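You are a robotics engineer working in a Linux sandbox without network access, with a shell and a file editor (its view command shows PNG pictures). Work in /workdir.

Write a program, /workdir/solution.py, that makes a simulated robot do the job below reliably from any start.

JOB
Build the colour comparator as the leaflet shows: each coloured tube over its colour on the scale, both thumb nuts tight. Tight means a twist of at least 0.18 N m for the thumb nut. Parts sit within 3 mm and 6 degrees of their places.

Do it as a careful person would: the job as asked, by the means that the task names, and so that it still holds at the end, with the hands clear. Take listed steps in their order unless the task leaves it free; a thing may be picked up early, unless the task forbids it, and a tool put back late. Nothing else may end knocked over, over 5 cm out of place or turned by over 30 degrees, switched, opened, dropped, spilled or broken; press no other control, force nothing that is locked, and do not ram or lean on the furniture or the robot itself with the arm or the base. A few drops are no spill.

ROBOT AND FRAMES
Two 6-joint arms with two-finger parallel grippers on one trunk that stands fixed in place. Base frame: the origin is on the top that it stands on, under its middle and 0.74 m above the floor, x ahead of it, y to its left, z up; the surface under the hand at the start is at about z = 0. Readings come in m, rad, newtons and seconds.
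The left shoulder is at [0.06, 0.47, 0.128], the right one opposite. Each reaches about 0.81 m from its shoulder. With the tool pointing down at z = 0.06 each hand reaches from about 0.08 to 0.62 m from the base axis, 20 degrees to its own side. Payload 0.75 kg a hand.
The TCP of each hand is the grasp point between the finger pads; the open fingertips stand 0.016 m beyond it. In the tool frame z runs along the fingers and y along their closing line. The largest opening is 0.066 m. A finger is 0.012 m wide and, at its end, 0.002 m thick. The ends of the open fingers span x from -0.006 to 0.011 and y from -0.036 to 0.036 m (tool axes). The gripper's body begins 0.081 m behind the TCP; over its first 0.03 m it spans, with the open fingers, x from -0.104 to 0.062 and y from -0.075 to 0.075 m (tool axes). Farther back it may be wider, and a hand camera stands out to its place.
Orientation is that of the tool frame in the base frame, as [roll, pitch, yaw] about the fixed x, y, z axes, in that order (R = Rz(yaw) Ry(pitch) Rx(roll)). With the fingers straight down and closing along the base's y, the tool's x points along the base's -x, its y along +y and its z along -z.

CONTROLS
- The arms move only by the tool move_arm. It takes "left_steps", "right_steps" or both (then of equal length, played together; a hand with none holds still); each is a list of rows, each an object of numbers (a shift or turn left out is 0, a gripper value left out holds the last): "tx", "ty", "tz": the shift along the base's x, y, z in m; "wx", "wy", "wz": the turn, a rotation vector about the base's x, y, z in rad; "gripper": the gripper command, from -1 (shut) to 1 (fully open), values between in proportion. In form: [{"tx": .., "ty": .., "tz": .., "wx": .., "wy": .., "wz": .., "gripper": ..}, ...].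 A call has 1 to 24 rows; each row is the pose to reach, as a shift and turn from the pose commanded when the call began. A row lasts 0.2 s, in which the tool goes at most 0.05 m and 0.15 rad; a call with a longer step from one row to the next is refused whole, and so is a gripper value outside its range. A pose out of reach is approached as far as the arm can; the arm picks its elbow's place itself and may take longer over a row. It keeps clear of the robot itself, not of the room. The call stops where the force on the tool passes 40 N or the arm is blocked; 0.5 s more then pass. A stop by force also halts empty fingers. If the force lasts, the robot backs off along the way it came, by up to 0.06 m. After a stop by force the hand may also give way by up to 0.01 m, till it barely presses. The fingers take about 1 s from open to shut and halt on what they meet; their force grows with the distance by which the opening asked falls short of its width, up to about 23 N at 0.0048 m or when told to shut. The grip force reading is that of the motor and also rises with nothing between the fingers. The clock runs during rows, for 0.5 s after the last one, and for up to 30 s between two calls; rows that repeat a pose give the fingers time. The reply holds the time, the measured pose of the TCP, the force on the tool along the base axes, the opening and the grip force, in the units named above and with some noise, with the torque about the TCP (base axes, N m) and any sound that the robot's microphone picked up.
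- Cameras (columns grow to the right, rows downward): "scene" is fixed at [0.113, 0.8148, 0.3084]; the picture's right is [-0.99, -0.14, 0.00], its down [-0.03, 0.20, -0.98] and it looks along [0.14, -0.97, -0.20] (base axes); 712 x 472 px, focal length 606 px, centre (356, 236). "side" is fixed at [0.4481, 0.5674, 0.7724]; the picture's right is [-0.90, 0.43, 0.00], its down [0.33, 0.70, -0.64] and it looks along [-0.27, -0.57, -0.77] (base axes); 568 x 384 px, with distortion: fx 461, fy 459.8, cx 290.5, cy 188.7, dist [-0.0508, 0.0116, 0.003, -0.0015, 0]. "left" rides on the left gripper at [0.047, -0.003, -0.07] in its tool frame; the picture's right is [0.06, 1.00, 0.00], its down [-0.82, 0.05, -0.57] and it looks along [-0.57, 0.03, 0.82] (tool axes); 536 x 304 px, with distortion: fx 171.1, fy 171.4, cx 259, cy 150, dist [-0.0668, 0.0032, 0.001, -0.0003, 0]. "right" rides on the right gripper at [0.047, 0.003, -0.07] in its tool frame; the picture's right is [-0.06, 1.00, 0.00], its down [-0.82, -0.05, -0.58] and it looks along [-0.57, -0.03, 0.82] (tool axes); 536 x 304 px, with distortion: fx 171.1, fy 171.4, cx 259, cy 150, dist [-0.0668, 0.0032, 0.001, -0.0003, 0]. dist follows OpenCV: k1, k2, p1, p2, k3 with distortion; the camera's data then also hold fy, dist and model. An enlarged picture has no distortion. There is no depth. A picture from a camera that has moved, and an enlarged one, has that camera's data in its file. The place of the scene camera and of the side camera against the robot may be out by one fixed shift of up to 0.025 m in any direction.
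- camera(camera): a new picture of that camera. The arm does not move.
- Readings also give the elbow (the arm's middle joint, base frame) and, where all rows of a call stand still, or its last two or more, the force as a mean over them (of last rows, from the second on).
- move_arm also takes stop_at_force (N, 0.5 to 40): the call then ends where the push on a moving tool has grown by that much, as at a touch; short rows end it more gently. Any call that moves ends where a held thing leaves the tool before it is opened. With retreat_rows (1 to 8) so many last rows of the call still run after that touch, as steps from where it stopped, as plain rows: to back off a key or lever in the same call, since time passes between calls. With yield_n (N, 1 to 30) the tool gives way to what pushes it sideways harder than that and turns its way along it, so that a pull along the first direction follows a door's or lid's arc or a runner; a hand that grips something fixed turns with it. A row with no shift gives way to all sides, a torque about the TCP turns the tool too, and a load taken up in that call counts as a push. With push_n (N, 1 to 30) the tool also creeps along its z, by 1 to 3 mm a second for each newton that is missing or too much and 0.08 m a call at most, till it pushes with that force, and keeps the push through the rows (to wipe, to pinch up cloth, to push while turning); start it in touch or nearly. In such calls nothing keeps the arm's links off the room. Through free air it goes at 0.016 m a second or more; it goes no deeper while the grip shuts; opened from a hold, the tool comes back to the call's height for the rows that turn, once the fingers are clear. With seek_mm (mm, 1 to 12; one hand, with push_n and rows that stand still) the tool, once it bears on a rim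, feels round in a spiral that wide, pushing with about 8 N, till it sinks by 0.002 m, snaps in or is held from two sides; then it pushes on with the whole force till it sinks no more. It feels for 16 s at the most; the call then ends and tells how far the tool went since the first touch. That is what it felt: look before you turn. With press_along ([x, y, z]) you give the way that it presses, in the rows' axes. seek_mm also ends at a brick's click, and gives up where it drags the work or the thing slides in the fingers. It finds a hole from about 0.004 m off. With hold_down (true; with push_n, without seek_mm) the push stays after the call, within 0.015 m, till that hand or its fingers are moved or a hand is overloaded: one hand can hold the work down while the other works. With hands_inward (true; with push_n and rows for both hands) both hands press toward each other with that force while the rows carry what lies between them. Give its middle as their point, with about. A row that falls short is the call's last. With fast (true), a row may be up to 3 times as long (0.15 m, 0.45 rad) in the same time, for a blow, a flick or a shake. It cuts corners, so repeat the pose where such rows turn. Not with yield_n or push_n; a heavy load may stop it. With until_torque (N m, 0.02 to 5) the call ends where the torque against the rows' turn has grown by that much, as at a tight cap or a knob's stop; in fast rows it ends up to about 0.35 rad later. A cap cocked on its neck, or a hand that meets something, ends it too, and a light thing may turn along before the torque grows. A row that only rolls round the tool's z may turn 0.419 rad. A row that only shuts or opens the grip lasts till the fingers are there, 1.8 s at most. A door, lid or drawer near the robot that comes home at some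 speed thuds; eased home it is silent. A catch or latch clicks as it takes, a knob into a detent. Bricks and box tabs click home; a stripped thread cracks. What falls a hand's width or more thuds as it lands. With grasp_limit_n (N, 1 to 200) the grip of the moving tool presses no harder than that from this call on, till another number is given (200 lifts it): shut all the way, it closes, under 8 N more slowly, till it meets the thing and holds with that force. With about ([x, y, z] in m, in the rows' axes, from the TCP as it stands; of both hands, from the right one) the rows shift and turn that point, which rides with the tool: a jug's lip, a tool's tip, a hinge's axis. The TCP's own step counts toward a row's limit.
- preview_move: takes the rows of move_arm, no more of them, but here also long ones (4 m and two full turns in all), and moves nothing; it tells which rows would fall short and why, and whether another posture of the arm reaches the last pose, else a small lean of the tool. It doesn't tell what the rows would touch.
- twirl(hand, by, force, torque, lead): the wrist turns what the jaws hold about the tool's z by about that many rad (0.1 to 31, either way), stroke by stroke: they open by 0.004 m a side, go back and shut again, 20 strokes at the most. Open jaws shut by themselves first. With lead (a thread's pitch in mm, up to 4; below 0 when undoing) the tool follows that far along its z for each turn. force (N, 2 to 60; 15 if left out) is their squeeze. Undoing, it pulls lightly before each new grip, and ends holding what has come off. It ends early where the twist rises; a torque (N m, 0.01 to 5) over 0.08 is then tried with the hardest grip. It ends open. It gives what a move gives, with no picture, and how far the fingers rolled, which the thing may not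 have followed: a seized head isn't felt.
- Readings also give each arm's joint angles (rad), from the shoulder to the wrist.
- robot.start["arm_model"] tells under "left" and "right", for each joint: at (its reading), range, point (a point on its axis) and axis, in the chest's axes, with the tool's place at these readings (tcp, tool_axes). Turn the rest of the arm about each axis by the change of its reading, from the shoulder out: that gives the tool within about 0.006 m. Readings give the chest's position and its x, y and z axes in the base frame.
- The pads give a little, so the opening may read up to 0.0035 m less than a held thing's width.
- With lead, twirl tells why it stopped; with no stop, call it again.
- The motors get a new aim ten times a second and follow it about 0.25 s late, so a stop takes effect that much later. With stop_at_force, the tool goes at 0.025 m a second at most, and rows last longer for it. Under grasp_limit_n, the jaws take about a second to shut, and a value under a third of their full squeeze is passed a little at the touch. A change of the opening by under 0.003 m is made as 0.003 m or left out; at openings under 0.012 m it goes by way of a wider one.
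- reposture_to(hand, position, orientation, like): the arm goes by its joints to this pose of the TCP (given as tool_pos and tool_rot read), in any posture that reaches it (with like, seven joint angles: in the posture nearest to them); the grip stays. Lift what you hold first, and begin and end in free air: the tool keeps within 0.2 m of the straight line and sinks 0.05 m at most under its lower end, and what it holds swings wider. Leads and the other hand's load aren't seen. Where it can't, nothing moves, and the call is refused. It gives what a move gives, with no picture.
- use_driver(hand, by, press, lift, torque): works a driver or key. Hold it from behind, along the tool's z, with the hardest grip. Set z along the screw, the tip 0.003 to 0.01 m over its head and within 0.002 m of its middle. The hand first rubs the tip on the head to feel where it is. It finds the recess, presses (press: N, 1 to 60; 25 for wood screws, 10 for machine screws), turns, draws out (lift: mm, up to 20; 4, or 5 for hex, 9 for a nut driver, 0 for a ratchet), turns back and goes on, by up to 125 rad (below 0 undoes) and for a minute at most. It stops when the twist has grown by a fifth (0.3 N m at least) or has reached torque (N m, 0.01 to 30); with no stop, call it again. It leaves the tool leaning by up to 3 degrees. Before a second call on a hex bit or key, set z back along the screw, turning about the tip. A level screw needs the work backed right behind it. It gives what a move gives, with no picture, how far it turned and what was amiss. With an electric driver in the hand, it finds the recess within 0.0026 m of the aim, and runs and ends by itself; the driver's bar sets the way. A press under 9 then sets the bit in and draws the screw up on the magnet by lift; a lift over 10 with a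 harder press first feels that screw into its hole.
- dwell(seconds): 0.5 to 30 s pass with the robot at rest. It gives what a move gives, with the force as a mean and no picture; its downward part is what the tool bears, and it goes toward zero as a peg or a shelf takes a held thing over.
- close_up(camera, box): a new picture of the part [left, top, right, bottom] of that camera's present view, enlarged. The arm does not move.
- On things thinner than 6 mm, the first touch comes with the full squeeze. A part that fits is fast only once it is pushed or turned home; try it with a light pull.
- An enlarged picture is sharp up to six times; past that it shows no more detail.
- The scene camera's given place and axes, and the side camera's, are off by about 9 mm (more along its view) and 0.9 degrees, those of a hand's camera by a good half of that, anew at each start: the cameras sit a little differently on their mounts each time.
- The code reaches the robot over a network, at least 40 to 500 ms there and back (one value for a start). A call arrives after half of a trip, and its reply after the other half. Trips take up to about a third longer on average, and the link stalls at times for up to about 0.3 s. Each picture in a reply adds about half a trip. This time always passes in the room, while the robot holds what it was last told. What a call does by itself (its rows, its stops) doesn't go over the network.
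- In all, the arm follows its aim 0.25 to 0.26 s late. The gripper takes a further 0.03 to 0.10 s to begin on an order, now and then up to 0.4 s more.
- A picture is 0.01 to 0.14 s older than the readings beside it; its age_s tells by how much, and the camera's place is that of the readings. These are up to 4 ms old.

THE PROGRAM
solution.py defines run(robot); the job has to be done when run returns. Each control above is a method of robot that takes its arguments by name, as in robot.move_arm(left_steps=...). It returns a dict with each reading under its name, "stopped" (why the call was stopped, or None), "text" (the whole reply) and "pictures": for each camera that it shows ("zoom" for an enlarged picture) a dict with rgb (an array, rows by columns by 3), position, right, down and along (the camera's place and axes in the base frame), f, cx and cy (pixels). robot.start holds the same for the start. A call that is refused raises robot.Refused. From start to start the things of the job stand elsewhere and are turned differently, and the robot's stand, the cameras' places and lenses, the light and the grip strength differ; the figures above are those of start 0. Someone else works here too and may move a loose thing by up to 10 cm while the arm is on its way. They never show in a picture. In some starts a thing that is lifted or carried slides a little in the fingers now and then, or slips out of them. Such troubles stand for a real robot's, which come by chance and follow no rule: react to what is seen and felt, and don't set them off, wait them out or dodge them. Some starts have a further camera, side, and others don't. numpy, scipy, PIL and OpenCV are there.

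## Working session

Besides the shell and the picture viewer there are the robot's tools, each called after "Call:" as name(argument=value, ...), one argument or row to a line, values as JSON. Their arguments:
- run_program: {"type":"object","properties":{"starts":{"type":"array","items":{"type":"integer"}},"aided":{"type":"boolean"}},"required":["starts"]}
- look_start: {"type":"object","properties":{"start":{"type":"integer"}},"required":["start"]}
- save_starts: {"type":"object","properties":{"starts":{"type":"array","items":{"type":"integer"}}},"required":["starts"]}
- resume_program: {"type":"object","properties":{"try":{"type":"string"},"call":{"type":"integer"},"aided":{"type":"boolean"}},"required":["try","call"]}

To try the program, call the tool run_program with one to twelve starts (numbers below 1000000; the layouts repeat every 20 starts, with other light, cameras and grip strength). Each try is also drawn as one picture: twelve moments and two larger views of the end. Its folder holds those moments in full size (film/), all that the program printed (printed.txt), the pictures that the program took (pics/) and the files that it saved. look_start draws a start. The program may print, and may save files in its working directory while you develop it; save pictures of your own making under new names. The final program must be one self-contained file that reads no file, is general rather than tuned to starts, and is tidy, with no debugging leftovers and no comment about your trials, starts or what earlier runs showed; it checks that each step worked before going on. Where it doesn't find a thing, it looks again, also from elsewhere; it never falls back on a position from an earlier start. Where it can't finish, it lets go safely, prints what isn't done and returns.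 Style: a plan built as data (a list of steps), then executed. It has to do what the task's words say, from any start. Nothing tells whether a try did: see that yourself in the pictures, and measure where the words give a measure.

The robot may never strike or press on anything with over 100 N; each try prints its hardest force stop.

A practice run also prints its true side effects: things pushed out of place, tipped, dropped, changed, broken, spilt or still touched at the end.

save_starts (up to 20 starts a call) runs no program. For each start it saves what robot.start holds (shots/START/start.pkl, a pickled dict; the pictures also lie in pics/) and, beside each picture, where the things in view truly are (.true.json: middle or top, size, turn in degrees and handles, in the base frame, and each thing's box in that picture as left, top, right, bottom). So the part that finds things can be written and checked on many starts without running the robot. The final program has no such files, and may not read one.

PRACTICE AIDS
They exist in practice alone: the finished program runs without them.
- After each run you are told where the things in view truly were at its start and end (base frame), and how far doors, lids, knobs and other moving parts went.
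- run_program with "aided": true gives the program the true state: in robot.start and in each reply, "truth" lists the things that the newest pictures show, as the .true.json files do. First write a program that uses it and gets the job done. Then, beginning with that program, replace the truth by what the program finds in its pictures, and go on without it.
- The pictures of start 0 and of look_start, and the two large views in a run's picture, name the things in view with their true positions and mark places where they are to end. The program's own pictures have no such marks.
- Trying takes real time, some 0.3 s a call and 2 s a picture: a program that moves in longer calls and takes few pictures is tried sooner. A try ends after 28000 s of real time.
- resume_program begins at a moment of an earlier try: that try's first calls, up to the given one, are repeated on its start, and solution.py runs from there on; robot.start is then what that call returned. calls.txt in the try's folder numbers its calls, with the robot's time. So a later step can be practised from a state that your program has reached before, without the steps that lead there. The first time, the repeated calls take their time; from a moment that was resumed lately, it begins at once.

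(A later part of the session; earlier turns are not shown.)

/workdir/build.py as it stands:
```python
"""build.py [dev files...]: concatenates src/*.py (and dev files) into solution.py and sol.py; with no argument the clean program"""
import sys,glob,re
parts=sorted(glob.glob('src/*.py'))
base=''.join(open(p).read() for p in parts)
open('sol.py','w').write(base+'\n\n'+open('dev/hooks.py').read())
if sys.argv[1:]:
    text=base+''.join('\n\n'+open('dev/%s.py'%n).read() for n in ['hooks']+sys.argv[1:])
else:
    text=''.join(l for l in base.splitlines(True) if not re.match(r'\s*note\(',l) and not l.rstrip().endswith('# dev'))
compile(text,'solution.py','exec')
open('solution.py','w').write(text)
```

Call:
run_program(
  starts=[115,120,121,122,123,124,125,126,127,128],
  aided=true,
)

```text
start 115: the program ran to its end; ended at 1229 s after 1223 calls; force stops 0; side effects: none; picture: runs/033_start115/film.png
truly, at the start (base frame, m): comparator block middle [0.227, 0.019, 0.057], turned 133.0 degrees; red standard tube middle [0.451, 0.31, 0.04], turned -79.0 degrees; orange standard tube middle [0.382, 0.348, 0.04], turned -79.0 degrees; yellow standard tube middle [0.51, 0.322, 0.04], turned -79.0 degrees; green standard tube middle [0.401, 0.25, 0.04], turned -79.0 degrees; teal standard tube middle [0.46, 0.261, 0.04], turned -79.0 degrees; blue standard tube middle [0.392, 0.299, 0.04], turned -79.0 degrees; purple standard tube middle [0.441, 0.359, 0.04], turned -79.0 degrees; long sample cell middle [0.5, 0.371, 0.064], turned -79.0 degrees; long sample cell middle [0.519, 0.272, 0.064], turned -79.0 degrees; milky screen middle [0.341, -0.282, 0.029], turned -161.0 degrees; top bar middle [0.325, -0.237, 0.018], turned -161.0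 degrees; thumb nut middle [0.285, -0.374, 0.008], turned -143.0 degrees; thumb nut middle [0.422, 0.002, 0.008], turned 162.0 degrees; tube block middle [0.451, 0.31, 0.014], turned -79.0 degrees; parts rest middle [0.333, -0.258, 0.01], turned -161.0 degrees
truly, at the end (base frame, m): comparator block middle [0.229, 0.021, 0.057], turned 132.0 degrees; red standard tube middle [0.302, -0.06, 0.057], turned -124.0 degrees; orange standard tube middle [0.286, -0.042, 0.057], turned -108.0 degrees; yellow standard tube middle [0.27, -0.023, 0.057], turned -63.0 degrees; green standard tube middle [0.254, -0.005, 0.057], turned -93.0 degrees; teal standard tube middle [0.238, 0.013, 0.057], turned -153.0 degrees; blue standard tube middle [0.222, 0.031, 0.057], turned -108.0 degrees; purple standard tube middle [0.206, 0.049, 0.057], turned -153.0 degrees; long sample cell middle [0.184, 0.074, 0.081], turned -138.0 degrees; long sample cell middle [0.164, 0.096, 0.081], turned -106.0 degrees; milky screen middle [0.22, 0.012, 0.047], turned -48.0 degrees; top bar middle [0.23, 0.022, 0.097], turned 131.0 degrees; thumb nut middle [0.319, -0.078, 0.109], turned -2.0 degrees; thumb nut middle [0.141, 0.122, 0.109], turned -4.0 degrees; parts rest middle [0.333, -0.258, 0.01], turned -161.0 degrees; tube block middle [0.451, 0.31, 0.014], turned -79.0 degrees
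trouble: the thumb nut is not seen where it should be
trouble: the left arm did not get through: stopped in row 7 (left hand): the held thing left the tool; the commanded pose is now the measured one
trouble: the thumb nut is not seen where it should be
The colour comparator is built.
calls 1223 cpu 118

start 120: the program ran to its end; ended at 1112 s after 1023 calls; force stops 0; side effects: none; picture: runs/033_start120/film.png
truly, at the start (base frame, m): comparator block middle [0.275, -0.053, 0.057], turned -99.0 degrees; red standard tube middle [0.232, 0.264, 0.04], turned -60.0 degrees; orange standard tube middle [0.155, 0.277, 0.04], turned -60.0 degrees; yellow standard tube middle [0.284, 0.294, 0.04], turned -60.0 degrees; green standard tube middle [0.205, 0.191, 0.04], turned -60.0 degrees; teal standard tube middle [0.257, 0.221, 0.04], turned -60.0 degrees; blue standard tube middle [0.18, 0.234, 0.04], turned -60.0 degrees; purple standard tube middle [0.207, 0.307, 0.04], turned -60.0 degrees; long sample cell middle [0.259, 0.337, 0.064], turned -60.0 degrees; long sample cell middle [0.309, 0.251, 0.064], turned -60.0 degrees; milky screen middle [0.331, -0.308, 0.029], turned 179.0 degrees; top bar middle [0.331, -0.26, 0.018], turned 179.0 degrees; thumb nut middle [0.219, -0.402, 0.008], turned 1.0 degrees; thumb nut middle [0.404, -0.057, 0.008], turned 106.0 degrees; tube block middle [0.232, 0.264, 0.014], turned -60.0 degrees; leaflet middle [0.59, 0.042, 0.133], turned -105.0 degrees
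truly, at the end (base frame, m): comparator block middle [0.272, -0.054, 0.057], turned -99.0 degrees; red standard tube middle [0.287, 0.053, 0.057], turned -84.0 degrees; orange standard tube middle [0.283, 0.029, 0.057], turned -84.0 degrees; yellow standard tube middle [0.28, 0.006, 0.057], turned -84.0 degrees; green standard tube middle [0.276, -0.018, 0.057], turned -84.0 degrees; teal standard tube middle [0.272, -0.042, 0.057], turned -158.0 degrees; blue standard tube middle [0.269, -0.066, 0.057], turned -99.0 degrees; purple standard tube middle [0.265, -0.089, 0.057], turned -143.0 degrees; long sample cell middle [0.256, -0.151, 0.081], turned -8.0 degrees; long sample cell middle [0.261, -0.122, 0.081], turned 141.0 degrees; milky screen middle [0.284, -0.056, 0.047], turned -99.0 degrees; top bar middle [0.271, -0.054, 0.097], turned -99.0 degrees; thumb nut middle [0.25, -0.186, 0.109], turned -23.0 degrees; thumb nut middle [0.291, 0.079, 0.109], turned 70.0 degrees; parts rest middle [0.331, -0.283, 0.01], turned 179.0 degrees; tube block middle [0.232, 0.264, 0.014], turned -60.0 degrees
trouble: the long cell is not seen where it should be
trouble: the long cell is not seen where it should be
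The colour comparator is built.
calls 1023 cpu 93

start 121: the program ran to its end; ended at 1155 s after 935 calls; force stops 0; side effects: none; picture: runs/033_start121/film.png
truly, at the start (base frame, m): comparator block middle [0.306, -0.033, 0.057], turned -59.0 degrees; red standard tube middle [0.293, 0.246, 0.04], turned -103.0 degrees; orange standard tube middle [0.245, 0.308, 0.04], turned -103.0 degrees; yellow standard tube middle [0.351, 0.233, 0.04], turned -103.0 degrees; green standard tube middle [0.223, 0.21, 0.04], turned -103.0 degrees; teal standard tube middle [0.282, 0.197, 0.04], turned -103.0 degrees; blue standard tube middle [0.234, 0.259, 0.04], turned -103.0 degrees; purple standard tube middle [0.304, 0.295, 0.04], turned -103.0 degrees; long sample cell middle [0.362, 0.281, 0.064], turned -103.0 degrees; long sample cell middle [0.34, 0.184, 0.064], turned -103.0 degrees; milky screen middle [0.364, -0.331, 0.029], turned 177.0 degrees; top bar middle [0.366, -0.283, 0.018], turned 177.0 degrees; thumb nut middle [0.327, -0.388, 0.008], turned -12.0 degrees; thumb nut middle [0.516, -0.426, 0.008], turned 24.0 degrees; tube block middle [0.293, 0.246, 0.014], turned -103.0 degrees; parts rest middle [0.365, -0.305, 0.01], turned 177.0 degrees
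truly, at the end (base frame, m): comparator block middle [0.305, -0.033, 0.057], turned -60.0 degrees; red standard tube middle [0.249, 0.06, 0.057], turned -105.0 degrees; orange standard tube middle [0.261, 0.039, 0.057], turned -106.0 degrees; yellow standard tube middle [0.273, 0.018, 0.057], turned -75.0 degrees; green standard tube middle [0.286, -0.002, 0.057], turned -91.0 degrees; teal standard tube middle [0.297, -0.023, 0.057], turned -150.0 degrees; blue standard tube middle [0.309, -0.044, 0.057], turned -105.0 degrees; purple standard tube middle [0.321, -0.065, 0.057], turned -119.0 degrees; long sample cell middle [0.337, -0.094, 0.081], turned -138.0 degrees; long sample cell middle [0.352, -0.119, 0.081], turned -15.0 degrees; milky screen middle [0.316, -0.026, 0.047], turned -60.0 degrees; top bar middle [0.304, -0.034, 0.097], turned -60.0 degrees; thumb nut middle [0.37, -0.15, 0.109], turned -38.0 degrees; thumb nut middle [0.236, 0.083, 0.109], turned 89.0 degrees; parts rest middle [0.365, -0.305, 0.01], turned 177.0 degrees; tube block middle [0.293, 0.246, 0.014], turned -103.0 degrees
trouble: the long cell is not seen where it should be
The colour comparator is built.
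calls 935 cpu 84

start 122: the program ran to its end; ended at 1542 s after 1220 calls; force stops 0; side effects: none; picture: runs/033_start122/film.png
truly, at the start (base frame, m): comparator block middle [0.239, -0.06, 0.057], turned 46.0 degrees; red standard tube middle [0.303, 0.243, 0.04], turned -96.0 degrees; orange standard tube middle [0.248, 0.299, 0.04], turned -96.0 degrees; yellow standard tube middle [0.362, 0.237, 0.04], turned -96.0 degrees; green standard tube middle [0.238, 0.2, 0.04], turned -96.0 degrees; teal standard tube middle [0.297, 0.193, 0.04], turned -96.0 degrees; blue standard tube middle [0.243, 0.249, 0.04], turned -96.0 degrees; purple standard tube middle [0.308, 0.293, 0.04], turned -96.0 degrees; long sample cell middle [0.368, 0.286, 0.064], turned -96.0 degrees; long sample cell middle [0.357, 0.187, 0.064], turned -96.0 degrees; milky screen middle [0.297, -0.278, 0.029], turned -179.0 degrees; top bar middle [0.296, -0.23, 0.018], turned -179.0 degrees; thumb nut middle [0.215, -0.348, 0.008], turned 56.0 degrees; thumb nut middle [0.305, -0.343, 0.008], turned -146.0 degrees; tube block middle [0.303, 0.243, 0.014], turned -96.0 degrees; parts rest middle [0.296, -0.253, 0.01], turned -179.0 degrees
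truly, at the end (base frame, m): comparator block middle [0.254, -0.073, 0.057], turned 41.0 degrees; red standard tube middle [0.173, -0.145, 0.057], turned 72.0 degrees; orange standard tube middle [0.191, -0.129, 0.057], turned 74.0 degrees; yellow standard tube middle [0.209, -0.114, 0.057], turned -105.0 degrees; green standard tube middle [0.228, -0.098, 0.057], turned 97.0 degrees; teal standard tube middle [0.246, -0.083, 0.057], turned -151.0 degrees; blue standard tube middle [0.264, -0.067, 0.057], turned -141.0 degrees; purple standard tube middle [0.282, -0.052, 0.057], turned 164.0 degrees; long sample cell middle [0.308, -0.03, 0.081], turned -124.0 degrees; long sample cell middle [0.33, -0.01, 0.081], turned -154.0 degrees; milky screen middle [0.246, -0.063, 0.047], turned -139.0 degrees; top bar middle [0.256, -0.075, 0.097], turned 41.0 degrees; thumb nut middle [0.153, -0.162, 0.109], turned 77.0 degrees; thumb nut middle [0.357, 0.012, 0.109], turned 101.0 degrees; tube block middle [0.303, 0.243, 0.014], turned -96.0 degrees; parts rest middle [0.296, -0.253, 0.01], turned -179.0 degrees
trouble: the thumb nut is not between the fingers
trouble: the thumb nut is not seen where it should be
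The colour comparator is built.
calls 1220 cpu 101

start 123: the program ran to its end; ended at 1031 s after 976 calls; force stops 0; side effects: none; picture: runs/033_start123/film.png
truly, at the start (base frame, m): comparator block middle [0.279, -0.042, 0.057], turned -118.0 degrees; red standard tube middle [0.207, 0.26, 0.04], turned -124.0 degrees; orange standard tube middle [0.185, 0.335, 0.04], turned -124.0 degrees; yellow standard tube middle [0.257, 0.226, 0.04], turned -124.0 degrees; green standard tube middle [0.13, 0.252, 0.04], turned -124.0 degrees; teal standard tube middle [0.179, 0.218, 0.04], turned -124.0 degrees; blue standard tube middle [0.158, 0.293, 0.04], turned -124.0 degrees; purple standard tube middle [0.235, 0.301, 0.04], turned -124.0 degrees; long sample cell middle [0.285, 0.268, 0.064], turned -124.0 degrees; long sample cell middle [0.229, 0.185, 0.064], turned -124.0 degrees; milky screen middle [0.313, -0.281, 0.029], turned 179.0 degrees; top bar middle [0.313, -0.233, 0.018], turned 179.0 degrees; thumb nut middle [0.452, -0.443, 0.008], turned -168.0 degrees; thumb nut middle [0.201, -0.353, 0.008], turned -160.0 degrees; parts rest middle [0.313, -0.256, 0.01], turned 179.0 degrees; tube block middle [0.207, 0.26, 0.014], turned -124.0 degrees
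truly, at the end (base frame, m): comparator block middle [0.277, -0.043, 0.057], turned -117.0 degrees; red standard tube middle [0.323, 0.055, 0.057], turned 17.0 degrees; orange standard tube middle [0.313, 0.033, 0.057], turned 4.0 degrees; yellow standard tube middle [0.302, 0.012, 0.057], turned -102.0 degrees; green standard tube middle [0.291, -0.01, 0.057], turned 18.0 degrees; teal standard tube middle [0.28, -0.031, 0.057], turned -42.0 degrees; blue standard tube middle [0.269, -0.052, 0.057], turned 78.0 degrees; purple standard tube middle [0.259, -0.074, 0.057], turned 168.0 degrees; long sample cell middle [0.243, -0.103, 0.081], turned -148.0 degrees; long sample cell middle [0.231, -0.13, 0.081], turned -102.0 degrees; milky screen middle [0.288, -0.048, 0.047], turned -117.0 degrees; top bar middle [0.275, -0.041, 0.097], turned -117.0 degrees; thumb nut middle [0.214, -0.161, 0.109], turned -161.0 degrees; thumb nut middle [0.335, 0.078, 0.109], turned 50.0 degrees; parts rest middle [0.313, -0.256, 0.01], turned 179.0 degrees; tube block middle [0.208, 0.259, 0.014], turned -124.0 degrees
The colour comparator is built.
calls 976 cpu 90

start 124: the program ran to its end; ended at 1177 s after 1039 calls; force stops 0; side effects: none; picture: runs/033_start124/film.png
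truly, at the start (base frame, m): comparator block middle [0.222, -0.105, 0.057], turned -81.0 degrees; red standard tube middle [0.356, 0.183, 0.04], turned -104.0 degrees; orange standard tube middle [0.309, 0.245, 0.04], turned -104.0 degrees; yellow standard tube middle [0.414, 0.169, 0.04], turned -104.0 degrees; green standard tube middle [0.286, 0.148, 0.04], turned -104.0 degrees; teal standard tube middle [0.344, 0.134, 0.04], turned -104.0 degrees; blue standard tube middle [0.298, 0.197, 0.04], turned -104.0 degrees; purple standard tube middle [0.368, 0.231, 0.04], turned -104.0 degrees; long sample cell middle [0.426, 0.217, 0.064], turned -104.0 degrees; long sample cell middle [0.402, 0.12, 0.064], turned -104.0 degrees; milky screen middle [0.38, -0.343, 0.029], turned 180.0 degrees; top bar middle [0.38, -0.295, 0.018], turned 180.0 degrees; thumb nut middle [0.385, -0.221, 0.008], turned -113.0 degrees; thumb nut middle [0.16, -0.342, 0.008], turned -84.0 degrees; tube block middle [0.356, 0.183, 0.014], turned -104.0 degrees; parts rest middle [0.38, -0.318, 0.01], turned 180.0 degrees
truly, at the end (base frame, m): comparator block middle [0.219, -0.101, 0.057], turned -82.0 degrees; red standard tube middle [0.201, 0.006, 0.057], turned -97.0 degrees; orange standard tube middle [0.206, -0.018, 0.057], turned -98.0 degrees; yellow standard tube middle [0.209, -0.042, 0.057], turned -68.0 degrees; green standard tube middle [0.213, -0.066, 0.057], turned 129.0 degrees; teal standard tube middle [0.215, -0.09, 0.057], turned -139.0 degrees; blue standard tube middle [0.219, -0.113, 0.057], turned 111.0 degrees; purple standard tube middle [0.222, -0.137, 0.057], turned 156.0 degrees; long sample cell middle [0.231, -0.199, 0.081], turned 129.0 degrees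; long sample cell middle [0.227, -0.169, 0.081], turned -176.0 degrees; milky screen middle [0.232, -0.099, 0.047], turned -82.0 degrees; top bar middle [0.218, -0.102, 0.097], turned -82.0 degrees; thumb nut middle [0.198, 0.031, 0.109], turned -144.0 degrees; thumb nut middle [0.236, -0.234, 0.109], turned -67.0 degrees; parts rest middle [0.38, -0.319, 0.01], turned 180.0 degrees; tube block middle [0.355, 0.183, 0.014], turned -104.0 degrees
The colour comparator is built.
calls 1039 cpu 94

start 125: the program ran to its end; ended at 1012 s after 920 calls; force stops 0; side effects: none; picture: runs/033_start125/film.png
truly, at the start (base frame, m): comparator block middle [0.323, 0.108, 0.057], turned -127.0 degrees; red standard tube middle [0.367, 0.375, 0.04], turned -84.0 degrees; orange standard tube middle [0.302, 0.418, 0.04], turned -84.0 degrees; yellow standard tube middle [0.427, 0.382, 0.04], turned -84.0 degrees; green standard tube middle [0.313, 0.319, 0.04], turned -84.0 degrees; teal standard tube middle [0.373, 0.326, 0.04], turned -84.0 degrees; blue standard tube middle [0.307, 0.368, 0.04], turned -84.0 degrees; purple standard tube middle [0.361, 0.425, 0.04], turned -84.0 degrees; long sample cell middle [0.421, 0.432, 0.064], turned -84.0 degrees; long sample cell middle [0.432, 0.332, 0.064], turned -84.0 degrees; milky screen middle [0.341, -0.205, 0.029], turned -180.0 degrees; top bar middle [0.341, -0.157, 0.018], turned -180.0 degrees; thumb nut middle [0.414, -0.364, 0.008], turned 14.0 degrees; thumb nut middle [0.426, -0.075, 0.008], turned 170.0 degrees; tube block middle [0.367, 0.375, 0.014], turned -84.0 degrees; sample bottle middle [0.698, -0.43, 0.068], turned -105.0 degrees
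truly, at the end (base frame, m): comparator block middle [0.318, 0.113, 0.057], turned -128.0 degrees; red standard tube middle [0.384, 0.199, 0.057], turned 4.0 degrees; orange standard tube middle [0.37, 0.18, 0.057], turned 7.0 degrees; yellow standard tube middle [0.355, 0.161, 0.057], turned 37.0 degrees; green standard tube middle [0.339, 0.143, 0.057], turned -143.0 degrees; teal standard tube middle [0.324, 0.124, 0.057], turned 157.0 degrees; blue standard tube middle [0.309, 0.104, 0.057], turned -158.0 degrees; purple standard tube middle [0.295, 0.086, 0.057], turned -53.0 degrees; long sample cell middle [0.274, 0.06, 0.081], turned -144.0 degrees; long sample cell middle [0.256, 0.037, 0.081], turned 174.0 degrees; milky screen middle [0.328, 0.105, 0.047], turned 52.0 degrees; top bar middle [0.317, 0.114, 0.097], turned -128.0 degrees; thumb nut middle [0.234, 0.009, 0.109], turned 43.0 degrees; thumb nut middle [0.4, 0.219, 0.109], turned 23.0 degrees; tube block middle [0.367, 0.375, 0.014], turned -84.0 degrees; parts rest middle [0.341, -0.18, 0.01], turned -180.0 degrees
The colour comparator is built.
calls 920 cpu 81

start 126: the program ran to its end; ended at 1603 s after 1221 calls; force stops 0; side effects: none; picture: runs/033_start126/film.png
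truly, at the start (base frame, m): comparator block middle [0.426, 0.161, 0.057], turned -90.0 degrees; red standard tube middle [0.263, 0.214, 0.04], turned -109.0 degrees; orange standard tube middle [0.223, 0.281, 0.04], turned -109.0 degrees; yellow standard tube middle [0.319, 0.194, 0.04], turned -109.0 degrees; green standard tube middle [0.189, 0.187, 0.04], turned -109.0 degrees; teal standard tube middle [0.246, 0.167, 0.04], turned -109.0 degrees; blue standard tube middle [0.206, 0.234, 0.04], turned -109.0 degrees; purple standard tube middle [0.279, 0.261, 0.04], turned -109.0 degrees; long sample cell middle [0.336, 0.241, 0.064], turned -109.0 degrees; long sample cell middle [0.303, 0.147, 0.064], turned -109.0 degrees; milky screen middle [0.252, -0.119, 0.029], turned -158.0 degrees; top bar middle [0.234, -0.075, 0.018], turned -158.0 degrees; thumb nut middle [0.241, -0.288, 0.008], turned 47.0 degrees; thumb nut middle [0.196, -0.21, 0.008], turned -132.0 degrees; parts rest middle [0.243, -0.096, 0.01], turned -158.0 degrees; tube block middle [0.263, 0.214, 0.014], turned -109.0 degrees
truly, at the end (base frame, m): comparator block middle [0.413, 0.162, 0.057], turned -93.0 degrees; red standard tube middle [0.417, 0.27, 0.057], turned -107.0 degrees; orange standard tube middle [0.415, 0.246, 0.057], turned 42.0 degrees; yellow standard tube middle [0.414, 0.222, 0.057], turned 73.0 degrees; green standard tube middle [0.413, 0.198, 0.057], turned -108.0 degrees; teal standard tube middle [0.412, 0.174, 0.057], turned -18.0 degrees; blue standard tube middle [0.411, 0.15, 0.057], turned -125.0 degrees; purple standard tube middle [0.409, 0.126, 0.057], turned -168.0 degrees; long sample cell middle [0.406, 0.063, 0.081], turned -168.0 degrees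; long sample cell middle [0.407, 0.093, 0.081], turned -108.0 degrees; milky screen middle [0.426, 0.162, 0.047], turned -93.0 degrees; top bar middle [0.412, 0.161, 0.097], turned -93.0 degrees; thumb nut middle [0.404, 0.028, 0.109], turned -140.0 degrees; thumb nut middle [0.418, 0.296, 0.109], turned -122.0 degrees; tube block middle [0.263, 0.214, 0.014], turned -109.0 degrees; parts rest middle [0.243, -0.096, 0.01], turned -158.0 degrees
trouble: the thumb nut is not seen where it should be
trouble: the thumb nut is not seen where it should be
The colour comparator is built.
calls 1221 cpu 123

start 127: the program ran to its end; ended at 1254 s after 986 calls; force stops 0; side effects: none; picture: runs/033_start127/film.png
truly, at the start (base frame, m): comparator block middle [0.207, 0.013, 0.057], turned -134.0 degrees; red standard tube middle [0.253, 0.272, 0.04], turned -74.0 degrees; orange standard tube middle [0.181, 0.303, 0.04], turned -74.0 degrees; yellow standard tube middle [0.31, 0.289, 0.04], turned -74.0 degrees; green standard tube middle [0.209, 0.207, 0.04], turned -74.0 degrees; teal standard tube middle [0.267, 0.224, 0.04], turned -74.0 degrees; blue standard tube middle [0.195, 0.255, 0.04], turned -74.0 degrees; purple standard tube middle [0.238, 0.32, 0.04], turned -74.0 degrees; long sample cell middle [0.296, 0.337, 0.064], turned -74.0 degrees; long sample cell middle [0.324, 0.241, 0.064], turned -74.0 degrees; milky screen middle [0.262, -0.331, 0.029], turned 166.0 degrees; top bar middle [0.274, -0.284, 0.018], turned 166.0 degrees; thumb nut middle [0.26, -0.414, 0.008], turned 142.0 degrees; thumb nut middle [0.281, -0.16, 0.008], turned 101.0 degrees; tube block middle [0.253, 0.272, 0.014], turned -74.0 degrees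; leaflet middle [0.567, 0.063, 0.133], turned -88.0 degrees
truly, at the end (base frame, m): comparator block middle [0.208, 0.012, 0.057], turned -132.0 degrees; red standard tube middle [0.279, 0.093, 0.057], turned -145.0 degrees; orange standard tube middle [0.262, 0.075, 0.057], turned -121.0 degrees; yellow standard tube middle [0.246, 0.058, 0.057], turned -118.0 degrees; green standard tube middle [0.23, 0.039, 0.057], turned -117.0 degrees; teal standard tube middle [0.214, 0.022, 0.057], turned -56.0 degrees; blue standard tube middle [0.198, 0.005, 0.057], turned -132.0 degrees; purple standard tube middle [0.182, -0.013, 0.057], turned 153.0 degrees; long sample cell middle [0.16, -0.038, 0.081], turned -117.0 degrees; long sample cell middle [0.139, -0.06, 0.081], turned -162.0 degrees; milky screen middle [0.217, 0.003, 0.047], turned -132.0 degrees; top bar middle [0.206, 0.014, 0.097], turned -133.0 degrees; thumb nut middle [0.296, 0.112, 0.109], turned -74.0 degrees; thumb nut middle [0.116, -0.086, 0.109], turned 54.0 degrees; parts rest middle [0.269, -0.306, 0.01], turned 166.0 degrees; tube block middle [0.253, 0.272, 0.014], turned -74.0 degrees
The colour comparator is built.
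calls 986 cpu 91

start 128: the program ran to its end; ended at 1419 s after 1075 calls; force stops 0; side effects: none; picture: runs/033_start128/film.png
truly, at the start (base frame, m): comparator block middle [0.33, -0.034, 0.057], turned -30.0 degrees; red standard tube middle [0.244, 0.284, 0.04], turned -113.0 degrees; orange standard tube middle [0.208, 0.354, 0.04], turned -113.0 degrees; yellow standard tube middle [0.299, 0.261, 0.04], turned -113.0 degrees; green standard tube middle [0.169, 0.262, 0.04], turned -113.0 degrees; teal standard tube middle [0.224, 0.238, 0.04], turned -113.0 degrees; blue standard tube middle [0.189, 0.308, 0.04], turned -113.0 degrees; purple standard tube middle [0.263, 0.33, 0.04], turned -113.0 degrees; long sample cell middle [0.319, 0.307, 0.064], turned -113.0 degrees; long sample cell middle [0.279, 0.215, 0.064], turned -113.0 degrees; milky screen middle [0.335, -0.319, 0.029], turned -171.0 degrees; top bar middle [0.328, -0.272, 0.018], turned -171.0 degrees; thumb nut middle [0.203, -0.422, 0.008], turned 16.0 degrees; thumb nut middle [0.449, -0.406, 0.008], turned 88.0 degrees; tube block middle [0.244, 0.284, 0.014], turned -113.0 degrees; parts rest middle [0.331, -0.294, 0.01], turned -171.0 degrees
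truly, at the end (base frame, m): comparator block middle [0.328, -0.039, 0.057], turned -32.0 degrees; red standard tube middle [0.235, 0.016, 0.057], turned -78.0 degrees; orange standard tube middle [0.256, 0.003, 0.057], turned -64.0 degrees; yellow standard tube middle [0.277, -0.009, 0.057], turned -44.0 degrees; green standard tube middle [0.297, -0.021, 0.057], turned -47.0 degrees; teal standard tube middle [0.317, -0.035, 0.057], turned -92.0 degrees; blue standard tube middle [0.337, -0.047, 0.057], turned 147.0 degrees; purple standard tube middle [0.357, -0.059, 0.057], turned -62.0 degrees; long sample cell middle [0.386, -0.077, 0.081], turned -29.0 degrees; long sample cell middle [0.411, -0.094, 0.081], turned -47.0 degrees; milky screen middle [0.335, -0.029, 0.047], turned 148.0 degrees; top bar middle [0.327, -0.041, 0.097], turned -32.0 degrees; thumb nut middle [0.44, -0.112, 0.109], turned 173.0 degrees; thumb nut middle [0.213, 0.031, 0.109], turned 131.0 degrees; tube block middle [0.244, 0.284, 0.014], turned -113.0 degrees; parts rest middle [0.331, -0.294, 0.01], turned -171.0 degrees
The colour comparator is built.
calls 1075 cpu 106
```

```bash
cd /workdir && ls && python3 build.py && python3 unused.py; wc -l solution.py; awk '{ if (length($0) > 122) print FILENAME": "FNR": "length($0) }' solution.py
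```

```text
ag.py
ag2.py
build.py
dev
e1.py
e10.py
e11.py
e2.py
e3.py
e4.py
e5.py
e6.py
e7.py
e8.py
e9.py
fakeall.sh
ff.py
ge.py
grid.py
js.py
lay.py
lm.py
mont.py
nt.sh
ny.py
old
pic.py
pics
rp.py
runs
shots
sl.py
sol.py
solution.py
src
src_v020
src_v023
src_v025
src_v026
src_v029
src_v030
src_v033
start0
sub.py
t1.py
t10.py
t11.py
t12.py
t13.py
t14.py
t15.py
t16.py
t17.py
t18.py
t19.py
t2.py
t20.py
t21.py
t22.py
t23.py
t24.py
t3.py
t4.py
t5.py
t6.py
t7.py
t8.py
t9.py
tr.py
tw.py
unused.py
v
lines 2242 longest 122 over 125: 0
['dev']
2242 solution.py
```

```bash
cd /workdir && ls runs | tail -30; ls runs/033_start120 | head -30
```

```text
027_start89
028_start80
028_start89
029_start80
029_start89
029_start93
030_start110
030_start111
030_start112
030_start113
030_start114
030_start115
030_start116
030_start117
030_start118
030_start119
031_start81
031_start95
032_start81
032_start95
033_start115
033_start120
033_start121
033_start122
033_start123
033_start124
033_start125
033_start126
033_start127
033_start128
calls.txt
film
film.png
fit001.jpg
fit002.jpg
fit003.jpg
fit004.jpg
fit005.jpg
fit006.jpg
fit007.jpg
fit008.jpg
fit009.jpg
fit010.jpg
fit011.jpg
fit012.jpg
fit013.jpg
fit014.jpg
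fit015.jpg
fit016.jpg
fit017.jpg
fit018.jpg
fit019.jpg
fit020.jpg
fit021.jpg
fit022.jpg
fit023.jpg
fit024.jpg
fit025.jpg
fit026.jpg
fit027.jpg
```

```bash
cd /workdir && sed -n 1,520p solution.py
```

```text
"""Builds the colour comparator with two arms; PLAN, at the end of this file, lists the steps.

The hand cameras find the things by their edges. One filter keeps their poses together with the
errors of the arms' readings, so every grasp and insertion is aimed by what is seen, and checked.
"""

from contextlib import suppress
from dataclasses import dataclass, replace
from functools import partial
from itertools import product

import cv2
import numpy as np
from scipy.ndimage import distance_transform_edt
from scipy.optimize import linear_sum_assignment
from scipy.spatial import ConvexHull

MM = 1e-3
DEG = np.pi / 180


# ---------------------------------------------------------------- poses

def pose(rotation=None, position=(0, 0, 0)):
    """Homogeneous transform(s) from rotation matrices and positions."""
    rotation = np.eye(3) if rotation is None else np.asarray(rotation)
    position = np.asarray(position, float)
    lead = np.broadcast_shapes(rotation.shape[:-2], position.shape[:-1])
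    out = np.zeros(lead + (4, 4))
    out[..., :3, :3], out[..., :3, 3], out[..., 3, 3] = rotation, position, 1
    return out


def turn(axis, angle):
    """Rotation matrices about the coordinate axis 0, 1 or 2."""
    angle = np.asarray(angle, float)
    a, b = (axis + 1) % 3, (axis + 2) % 3
    out = np.zeros(angle.shape + (3, 3))
    out[..., axis, axis] = 1
    out[..., a, a] = out[..., b, b] = np.cos(angle)
    out[..., b, a], out[..., a, b] = np.sin(angle), -np.sin(angle)
    return out


def shift(x=0.0, y=0.0, z=0.0):
    return pose(position=np.stack(np.broadcast_arrays(x, y, z), -1))


def on_table(x, y, yaw):
    return pose(turn(2, yaw), (x, y, 0))


def inv(transform):
    back = np.swapaxes(transform[..., :3, :3], -1, -2)
    return pose(back, -(back @ transform[..., :3, 3:])[..., 0])


def apply(transform, points):
    points = np.asarray(points, float)
    if points.ndim == 1:
        return transform[..., :3, :3] @ points + transform[..., :3, 3]
    return points @ np.swapaxes(transform[..., :3, :3], -1, -2) + transform[..., None, :3, 3]


def rotation_vector(rotation):
    sine = (rotation - rotation.T)[[2, 0, 1], [1, 2, 0]] / 2
    if np.trace(rotation) > 2.9:
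        return sine * (1 + sine @ sine / 6)
    return cv2.Rodrigues(np.ascontiguousarray(rotation))[0].ravel()


def from_twist(twist):
    return pose(cv2.Rodrigues(np.array(twist[3:], float))[0], twist[:3])


def to_twist(transform):
    return np.r_[transform[:3, 3], rotation_vector(transform[:3, :3])]


def adjoint(transform):
    rotation = transform[:3, :3]
    out = np.zeros((6, 6))
    out[:3, :3] = out[3:, 3:] = rotation
    out[:3, 3:] = np.cross(transform[:3, 3], rotation.T).T
    return out


def wrap(angle):
    return (angle + np.pi) % (2 * np.pi) - np.pi


def heading(transform):
    return np.arctan2(transform[1, 0], transform[0, 0])


def lean(transform):
    """Angle between the z axis of a pose and the vertical."""
    return np.arccos(np.clip(transform[..., 2, 2], -1, 1))


def pointing(yaw, tilt):
    """Tool rotation with the fingers swung by tilt from straight down toward the heading yaw."""
    return turn(2, yaw) @ turn(1, np.pi - np.asarray(tilt, float))


def straight(start, end, spacing=4 * MM):
    """Poses along the straight way from start (left out) to end."""
    twist = to_twist(inv(start) @ end)
    count = int(max(np.linalg.norm(twist[:3]), 0.15 * np.linalg.norm(twist[3:])) / spacing) + 1
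    return np.array([start @ from_twist(twist * (k + 1) / count) for k in range(count)])


def grid(*axes):
    return [values.ravel() for values in np.meshgrid(*axes, indexing="ij")]


# ---------------------------------------------------------------- shapes

class Shape:
    """A rigid thing, given in mm: edges that cameras see and convex solids that hide and obstruct.
    Clarity is how well its edges must agree with a picture before it counts as recognised."""

    def __init__(self, clarity=0.58):
        self.clarity = clarity
        self.points, self.tangents = np.zeros((0, 3)), np.zeros((0, 3))
        self.drums, self.solids = [], []
        self.skin, self.corners = np.zeros((0, 3)), np.zeros((0, 3))
        self.low = self.high = self.centre = self.radius = None

    def _add_edge(self, points, tangents):
        self.points = np.vstack([self.points, points * MM])
        self.tangents = np.vstack([self.tangents, tangents])

    def line(self, start, end, count):
        start, way = np.array(start, float), np.subtract(end, start)
        along = 0.05 + 0.9 * (np.arange(count) + 0.5) / count
        self._add_edge(start + along[:, None] * way, np.tile(way / np.linalg.norm(way), (count, 1)))

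    def rectangle(self, xs, ys, z, counts):
        for y in ys:
            self.line((xs[0], y, z), (xs[1], y, z), counts[0])
        for x in xs:
            self.line((x, ys[0], z), (x, ys[1], z), counts[1])

    def ring(self, x, y, z, radius, count=24):
        angle = np.arange(count) * 2 * np.pi / count
        cos, sin = np.cos(angle), np.sin(angle)
        self._add_edge(np.c_[x + radius * cos, y + radius * sin, z + 0 * angle], np.c_[-sin, cos, 0 * angle])

    def drum(self, x, y, zs, radius, count):
        """The two outlines of an upright cylinder."""
        heights = zs[0] + (zs[1] - zs[0]) * (np.arange(count) + 0.5) / count
        self.drums.append((np.array([x, y]) * MM, radius * MM, heights * MM))

    def hull(self, corners, spacing=None):
        """Add a convex solid; with spacing, also skin points for when it moves among obstacles."""
        corners = np.array(corners, float) * MM
        hull = ConvexHull(corners)
        self.solids.append(np.unique(hull.equations.round(6), axis=0))
        self.corners = np.vstack([self.corners, corners])
        self.low, self.high = self.corners.min(0), self.corners.max(0)
        self.centre, self.radius = (self.low + self.high) / 2, np.linalg.norm(self.high - self.low) / 2
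        if spacing:
            skin = []
            for a, b, c in corners[hull.simplices]:
                parts = int(max(np.linalg.norm([a - b, b - c, c - a], axis=1)) / (0.5 * spacing * MM)) + 1
                u, v = (w / parts for w in grid(np.arange(parts + 1), np.arange(parts + 1)))
                skin.append((a + u[:, None] * (b - a) + v[:, None] * (c - a))[u + v <= 1.0001])
            skin = np.vstack([corners] + skin)
            first = np.unique(np.floor(skin / (spacing * MM)), axis=0, return_index=True)[1]
            self.skin = np.vstack([self.skin, corners, skin[first]])

    def box(self, xs, ys, zs, spacing=None):
        self.hull(np.transpose(grid(xs, ys, zs)), spacing)

    def post(self, x, y, zs, radius, spacing=None):
        angle, z = grid(np.arange(12) * np.pi / 6, zs)
        self.hull(np.c_[x + radius * np.cos(angle), y + radius * np.sin(angle), z], spacing)

    def edges(self, eye):
        """Edge points and their tangents as seen from eye."""
        points, tangents = [self.points], [self.tangents]
        for centre, radius, heights in self.drums:
            way = eye[:2] - centre
            half = np.arccos(min(1, radius / (np.linalg.norm(way) + 1e-9)))
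            for angle in np.arctan2(way[1], way[0]) + np.array([-half, half]):
                rim = centre + radius * np.array([np.cos(angle), np.sin(angle)])
                points.append(np.c_[np.tile(rim, (len(heights), 1)), heights])
                tangents.append(np.tile([0, 0, 1.0], (len(heights), 1)))
        return np.vstack(points), np.vstack(tangents)

    def hides(self, eye, points, grow):
        """Which points lie behind a solid, grown by so much, as seen from eye."""
        hidden = np.zeros(len(points), bool)
        for planes in self.solids:
            outside = points @ planes[:, :3].T + planes[:, 3] - grow
            rate = planes[:, :3] @ eye + planes[:, 3] - grow - outside
            rate[np.abs(rate) < 1e-12] = 1e-12
            crossing = -outside / rate
            enter = np.where(rate < 0, crossing, 0).max(1).clip(0)
            hidden |= enter < np.where(rate > 0, crossing, 1).min(1).clip(max=1)
        return hidden

    def lying(self, yaw, tilt):
        """Its pose(s) on the bench with its middle over the origin, tilted about its y and then turned."""
        place = pose(turn(2, yaw) @ turn(1, tilt)) @ shift(*-self.centre)
        return shift(z=-apply(place, self.corners)[..., 2].min(-1)) @ place

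    def distance(self, points):
        """A lower bound of each point's distance from the solids; negative inside."""
        return np.min([(points @ planes[:, :3].T + planes[:, 3]).max(1) for planes in self.solids], 0)


# ---------------------------------------------------------------- the kit and the hands
# Origins lie under the middle of each thing. The block's x runs along its scale, its y toward the screen.

ROW_Y, FLOOR_Z, DECK_Z, POST_Z, STUD_Z, STUD_X = -2, 22, 56, 92, 114.5, 134
HUES = {"red": 355, "orange": 25, "yellow": 53, "green": 115, "teal": 180, "blue": 225, "purple": 275}
POCKET_X, CELL_X = (-108, -84, -60, -36, -12, 12, 36), (69, 99)
SCALE_Y, SCALE_Z = -14, 17
SLOT_Y, BAR_Z, THREAD_START = 12.5, 93.5, 6
RACK_HOLES = [(x, y) for y in (-60, 0, 60) for x in (-50, 0, 50)]
RACK_FLOOR_Z = 5
TUBE_LENGTH, CELL_LENGTH = 70, 118
SCREEN_HEIGHT, BAR_HEIGHT, NUT_HEIGHT = 50, 8, 15
TIGHT = 0.18


def block_shape():
    shape = Shape()
    for z in (1.5, 6):
        shape.rectangle((-150, 150), (-38, 38), z, (50, 14))
    shape.box((-150, 150), (-38, 38), (0, 6))
    shape.box((-146, 146), (-14, 10), (0, DECK_Z))
    shape.box((-146, 146), (-14, 19), (0, FLOOR_Z))
    shape.line((-146, -14, DECK_Z), (146, -14, DECK_Z), 50)
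    shape.line((-104, 10, DECK_Z), (104, 10, DECK_Z), 40)
    for side in (-1, 1):
        outline = [(146, -14, 10), (146, 19, 12), (104, 19, 3), (104, 15, 6), (116, 15, 4), (116, 10, 0)]
        for (x0, y0, count), (x1, y1, _) in zip(outline, outline[1:]):
            shape.line((side * x0, y0, DECK_Z), (side * x1, y1, DECK_Z), count)
        shape.box((side * 104, side * 146), (15, 19), (0, DECK_Z))
        shape.box((side * 116, side * 146), (0, 19), (0, DECK_Z))
        for y in (-14, 19):
            shape.line((side * 146, y, 6), (side * 146, y, DECK_Z), 12)
        x = side * STUD_X
        for radius, zs, count in ((7, (DECK_Z, POST_Z), 12), (3, (POST_Z, STUD_Z - 1), 8)):
            shape.drum(x, ROW_Y, zs, radius, count)
        shape.post(x, ROW_Y, (0, POST_Z), 7)
        shape.post(x, ROW_Y, (0, STUD_Z), 3)
        shape.ring(x, ROW_Y, POST_Z, 7)
        shape.ring(x, ROW_Y, DECK_Z, 7)
    for x in POCKET_X + CELL_X:
        shape.rectangle((x - 8.8, x + 8.8), (ROW_Y - 8.8, ROW_Y + 8.8), DECK_Z, (6, 6))
    return shape


def rack_shape():
    shape = Shape()
    for z in (1.5, 27):
        shape.rectangle((-75, 75), (-82, 82), z, (30, 30))
    for x, y in zip(*grid((-75, 75), (-82, 82))):
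        shape.line((x, y, 2), (x, y, 27), 6)
    for x, y in RACK_HOLES:
        shape.ring(x, y, 27, 9, 16)
    shape.box((-75, 75), (-82, 82), (0, 27))
    return shape


def tube_shape(length, clarity):
    shape = Shape(clarity)
    for z, radius in ((2, 7.92), (length - 13.15, 7.92), (length - 1.15, 7.92), (length, 7.02)):
        shape.ring(0, 0, z, radius, 32)
    shape.drum(0, 0, (2, length - 1), 7.92, 20)
    shape.post(0, 0, (0, length - 0.8), 8.1, 7)
    return shape


def screen_shape():
    shape = Shape()
    for z in (0, SCREEN_HEIGHT):
        shape.rectangle((-115, 115), (-1.5, 1.5), z, (50, 2))
    for x, y in zip(*grid((-115, 115), (-1.5, 1.5))):
        shape.line((x, y, 0), (x, y, SCREEN_HEIGHT), 16)
    shape.box((-115, 115), (-1.5, 1.5), (0, SCREEN_HEIGHT), 10)
    return shape


def bar_shape():
    shape = Shape()
    for z in (0, BAR_HEIGHT):
        shape.rectangle((-147, 147), (-15, 15), z, (50, 12))
    for x, radius in ((-STUD_X, 3.6), (STUD_X, 3.6), (CELL_X[0], 9.2), (CELL_X[1], 9.2)):
        shape.ring(x, 0, BAR_HEIGHT, radius)
    shape.box((-147, 147), (-15, 15), (0, BAR_HEIGHT), 10)
    return shape


def rest_shape():
    """The plate under bar and screen, in the axes of the bar as it lies there."""
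    shape = Shape()
    shape.rectangle((-100, 100), (-20, 65), 4, (40, 16))
    shape.box((-100, 100), (-20, 65), (0, 4))
    for xs in ((-95, -85), (85, 95)):
        shape.box(xs, (-17, 17), (0, 14))
        shape.box(xs, (36, 60), (0, 20))
    return shape


def nut_shape():
    shape = Shape(0.7)
    for z in (5, NUT_HEIGHT):
        shape.ring(0, 0, z, 13, 32)
    for z, radius, count in ((0, 8, 12), (0, 4, 32), (NUT_HEIGHT, 3.3, 32)):
        shape.ring(0, 0, z, radius, count)
    shape.drum(0, 0, (5, NUT_HEIGHT), 13, 5)
    shape.post(0, 0, (5, NUT_HEIGHT), 13, 7)
    shape.post(0, 0, (0, 5), 8.2, 7)
    return shape


def finger_shape(side):
    """One finger in tool axes, with its pad at y = 0."""
    shape = Shape()
    tip_front, tip_back = (9.03, side * 0.24, 16.3), (-0.99, side * -0.05, 15.27)
    shape.line(tip_front, tip_back, 8)
    shape.line(tip_front, (16.34, side * 18.49, -22), 24)
    shape.line(tip_back, (-24.17, side * 6.49, -48), 36)
    sections = [(16, (-1, 9), (0, 2)), (-22, (-15, 17), (3, 18.5)), (-45, (-25, 29), (6, 25)), (-75, (-20, 24), (3, 26))]
    for lower, upper, spacing in zip(sections, sections[1:], (4, 5, 7)):
        shape.hull([(x, side * y, z) for z, xs, ys in (lower, upper) for x in xs for y in ys], spacing)
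    return shape


def palm_shape():
    """Rail, plate, hand camera, motor, large camera housing and wrist, in tool axes."""
    shape = Shape()
    for xs, half, zs in (((-20, 22), 75, (-100, -75)), ((-32, 34), 40, (-105, -97)), ((20, 64), 12, (-104, -76)),
                         ((-35, 16), 25, (-138, -95)), ((-112, -35), 25, (-145, -103)), ((-35, 35), 35, (-225, -138))):
        shape.box(xs, (-half, half), zs, 16)
    return shape


def link_shape(length, half):
    shape = Shape()
    shape.box((-half, half), (-half, half), (-half, length + 20), 30)
    return shape


def stand_shape(shoulders):
    """The feet of both arms and the pole between them, in the base frame."""
    shape = Shape()
    for x, y, z in np.array(shoulders) / MM:
        shape.post(x, y, (0, z + 70), 85)
        shape.post(x, y, (0, 25), 100)
    shape.post(0, 0, (0, 75), 52)
    shape.post(0, 0, (0, 105), 36)
    for lower, upper in (((0, 80), (-150, 550)), ((-150, 550), (-150, 800))):
        shape.hull([(x + dx, y, z) for x, z in (lower, upper) for dx in (-25, 25) for y in (-25, 25)])
    return shape


def leaflet_shape():
    shape = Shape()
    shape.hull([(x, y, z) for x in (-210, 210) for y, z in ((-97, 0), (97, 0), (56, 265), (97, 265))])
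    return shape


def boxes_shape(*boxes):
    shape = Shape()
    for box in boxes:
        shape.box(*box)
    return shape


# ---------------------------------------------------------------- estimation

class Filter:
    """One Kalman filter over the errors of the arms and cameras and the poses of all things."""

    def __init__(self):
        self.state, self.cov = np.zeros(0), np.zeros((0, 0))

    def reserve(self, sigmas):
        first = len(self.state)
        self.state = np.r_[self.state, np.zeros(len(sigmas))]
        self.cov = np.pad(self.cov, (0, len(sigmas)))
        slots = slice(first, len(self.state))
        self.blur(slots, sigmas)
        return slots

    def blur(self, slots, sigmas, keep=1.0):
        """Keep only a share of what is known about these states, and add noise: sigmas, or a root of its covariance."""
        root = np.diag(sigmas) if np.ndim(sigmas) == 1 else sigmas
        self.state[slots] *= keep
        self.cov[slots, :] *= keep
        self.cov[:, slots] *= keep
        self.cov[slots, slots] += root @ root.T

    def mix(self, slots, rows):
        """Replace these states by new ones that depend on them by rows."""
        change = np.eye(len(self.state))
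        change[slots, slots] = rows
        self.cov = change @ self.cov @ change.T

    def predict(self, observer, frames):
        """Poses of the frames in the observer's axes, and their Jacobian."""
        eye, eye_jacobian = observer.locate()
        poses, jacobians = [], []
        for frame in frames:
            place, jacobian = frame.locate()
            poses.append(inv(eye) @ place)
            jacobians.append(jacobian - adjoint(inv(poses[-1])) @ eye_jacobian)
        return poses, np.vstack(jacobians)

    def update(self, observer, frames, seen, info, pull, noise):
        """Fuse relative poses whose cost about seen is  twist' info twist / 2 - pull' twist."""
        prior = self.state.copy()
        for _ in range(3):
            poses, jacobian = self.predict(observer, frames)
            gap = np.concatenate([to_twist(inv(a) @ b) for a, b in zip(poses, seen)])
            spread = jacobian @ self.cov @ jacobian.T + np.diag(np.square(noise))
            gain = self.cov @ jacobian.T @ np.linalg.inv(np.eye(len(gap)) + info @ spread)
            self.state = prior + gain @ (pull + info @ (gap + jacobian @ (self.state - prior)))
        self.cov -= gain @ info @ jacobian @ self.cov
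        self.cov = (self.cov + self.cov.T) / 2


def spread_of(shifts, turns):
    """Six standard deviations from mm and degrees, each one number or three."""
    return np.r_[np.broadcast_to(shifts, 3) * MM, np.broadcast_to(turns, 3) * DEG]


class Frame:
    """An estimated pose that rides on its parent, or stands in the base frame."""

    def __init__(self, estimator, parent, local, sigmas=None, shape=None, name=""):
        self.filter, self.parent, self.local, self.shape, self.name = estimator, parent, local, shape, name
        self.slots = None if sigmas is None else estimator.reserve(sigmas)

    def relative(self):
        return self.local if self.slots is None else self.local @ from_twist(self.filter.state[self.slots])

    def pose(self):
        return self.relative() if self.parent is None else self.parent.pose() @ self.relative()

    def position(self, point=(0, 0, 0)):
        return apply(self.pose(), np.array(point) * MM)

    def footing(self):
        """The upright pose on the bench under its middle."""
        return on_table(*apply(self.pose(), self.shape.centre * (0, 0, 1))[:2], heading(self.pose()))

    def locate(self):
        place, jacobian = self.relative(), np.zeros((6, len(self.filter.state)))
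        if self.parent is not None:
            above, jacobian = self.parent.locate()
            place, jacobian = above @ place, adjoint(inv(place)) @ jacobian
        if self.slots is not None:
            jacobian[:, self.slots] += np.eye(6)
        return place, jacobian

    def blur(self, sigmas):
        self.local, self.filter.state[self.slots] = self.relative(), 0
        self.filter.blur(self.slots, sigmas)

    def put(self, parent, local, sigmas):
        """Forget the pose and begin anew."""
        self.parent, self.local = parent, local
        self.filter.blur(self.slots, sigmas, keep=0)

    def rides_on(self, other):
        return self is other or self.parent is not None and self.parent.rides_on(other)


# ---------------------------------------------------------------- parts and their seats

PALM = palm_shape()
PAD = np.array([2, 0, 8]) * MM
FINGER_END = np.array([(-1, 0, 16), (9, 0, 16)]) * MM


@dataclass(frozen=True, eq=False)
class Kind:
    """How one kind of part is handled; lengths in mm, angles in degrees. Spots (x, y, z, radius) are what
    a camera enlarges; tilts and offsets along x make up the grasps. A part with sides can be taken anew:
    by the other hand while it is held by either half (-1, +1), or from the bench (0), where it can lie at
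    the tilts in rests."""

    shape: Shape
    width: float
    opening: float
    tip_height: float
    spins: int
    spots: tuple
    tilts: tuple = (0,)
    offsets: tuple = (0,)
    sides: tuple = ()
    rests: tuple = (0,)

    @property
    def round(self):
        return self.spins > 2

    @property
    def seated(self):
        """How well a seat tells the pose of the part."""
        return spread_of(1, (1.5, 1.5, 0.3) if self.round else (1.5, 0.3, 0.3))

    def symmetries(self):
        return pose(turn(2, np.arange(self.spins) * 2 * np.pi / self.spins))

    def grasps(self, side=0):
        """Tool poses in the part's axes and how awkward each is, the easiest first. With a side, -1 or +1 along x,
        only those that leave the other half of the part free for a second hand."""
        yaw, tilt, offset = grid((0, np.pi) if self.spins == 1 else (0,), self.tilts, self.offsets)
        rotation = pointing(yaw, tilt * DEG)
        ends = (FINGER_END - PAD) @ rotation[:, 2].T
        height = np.where(np.abs(tilt) <= 90, self.tip_height * MM - ends.min(0),
                          self.shape.high[2] - self.tip_height * MM - ends.max(0))
```

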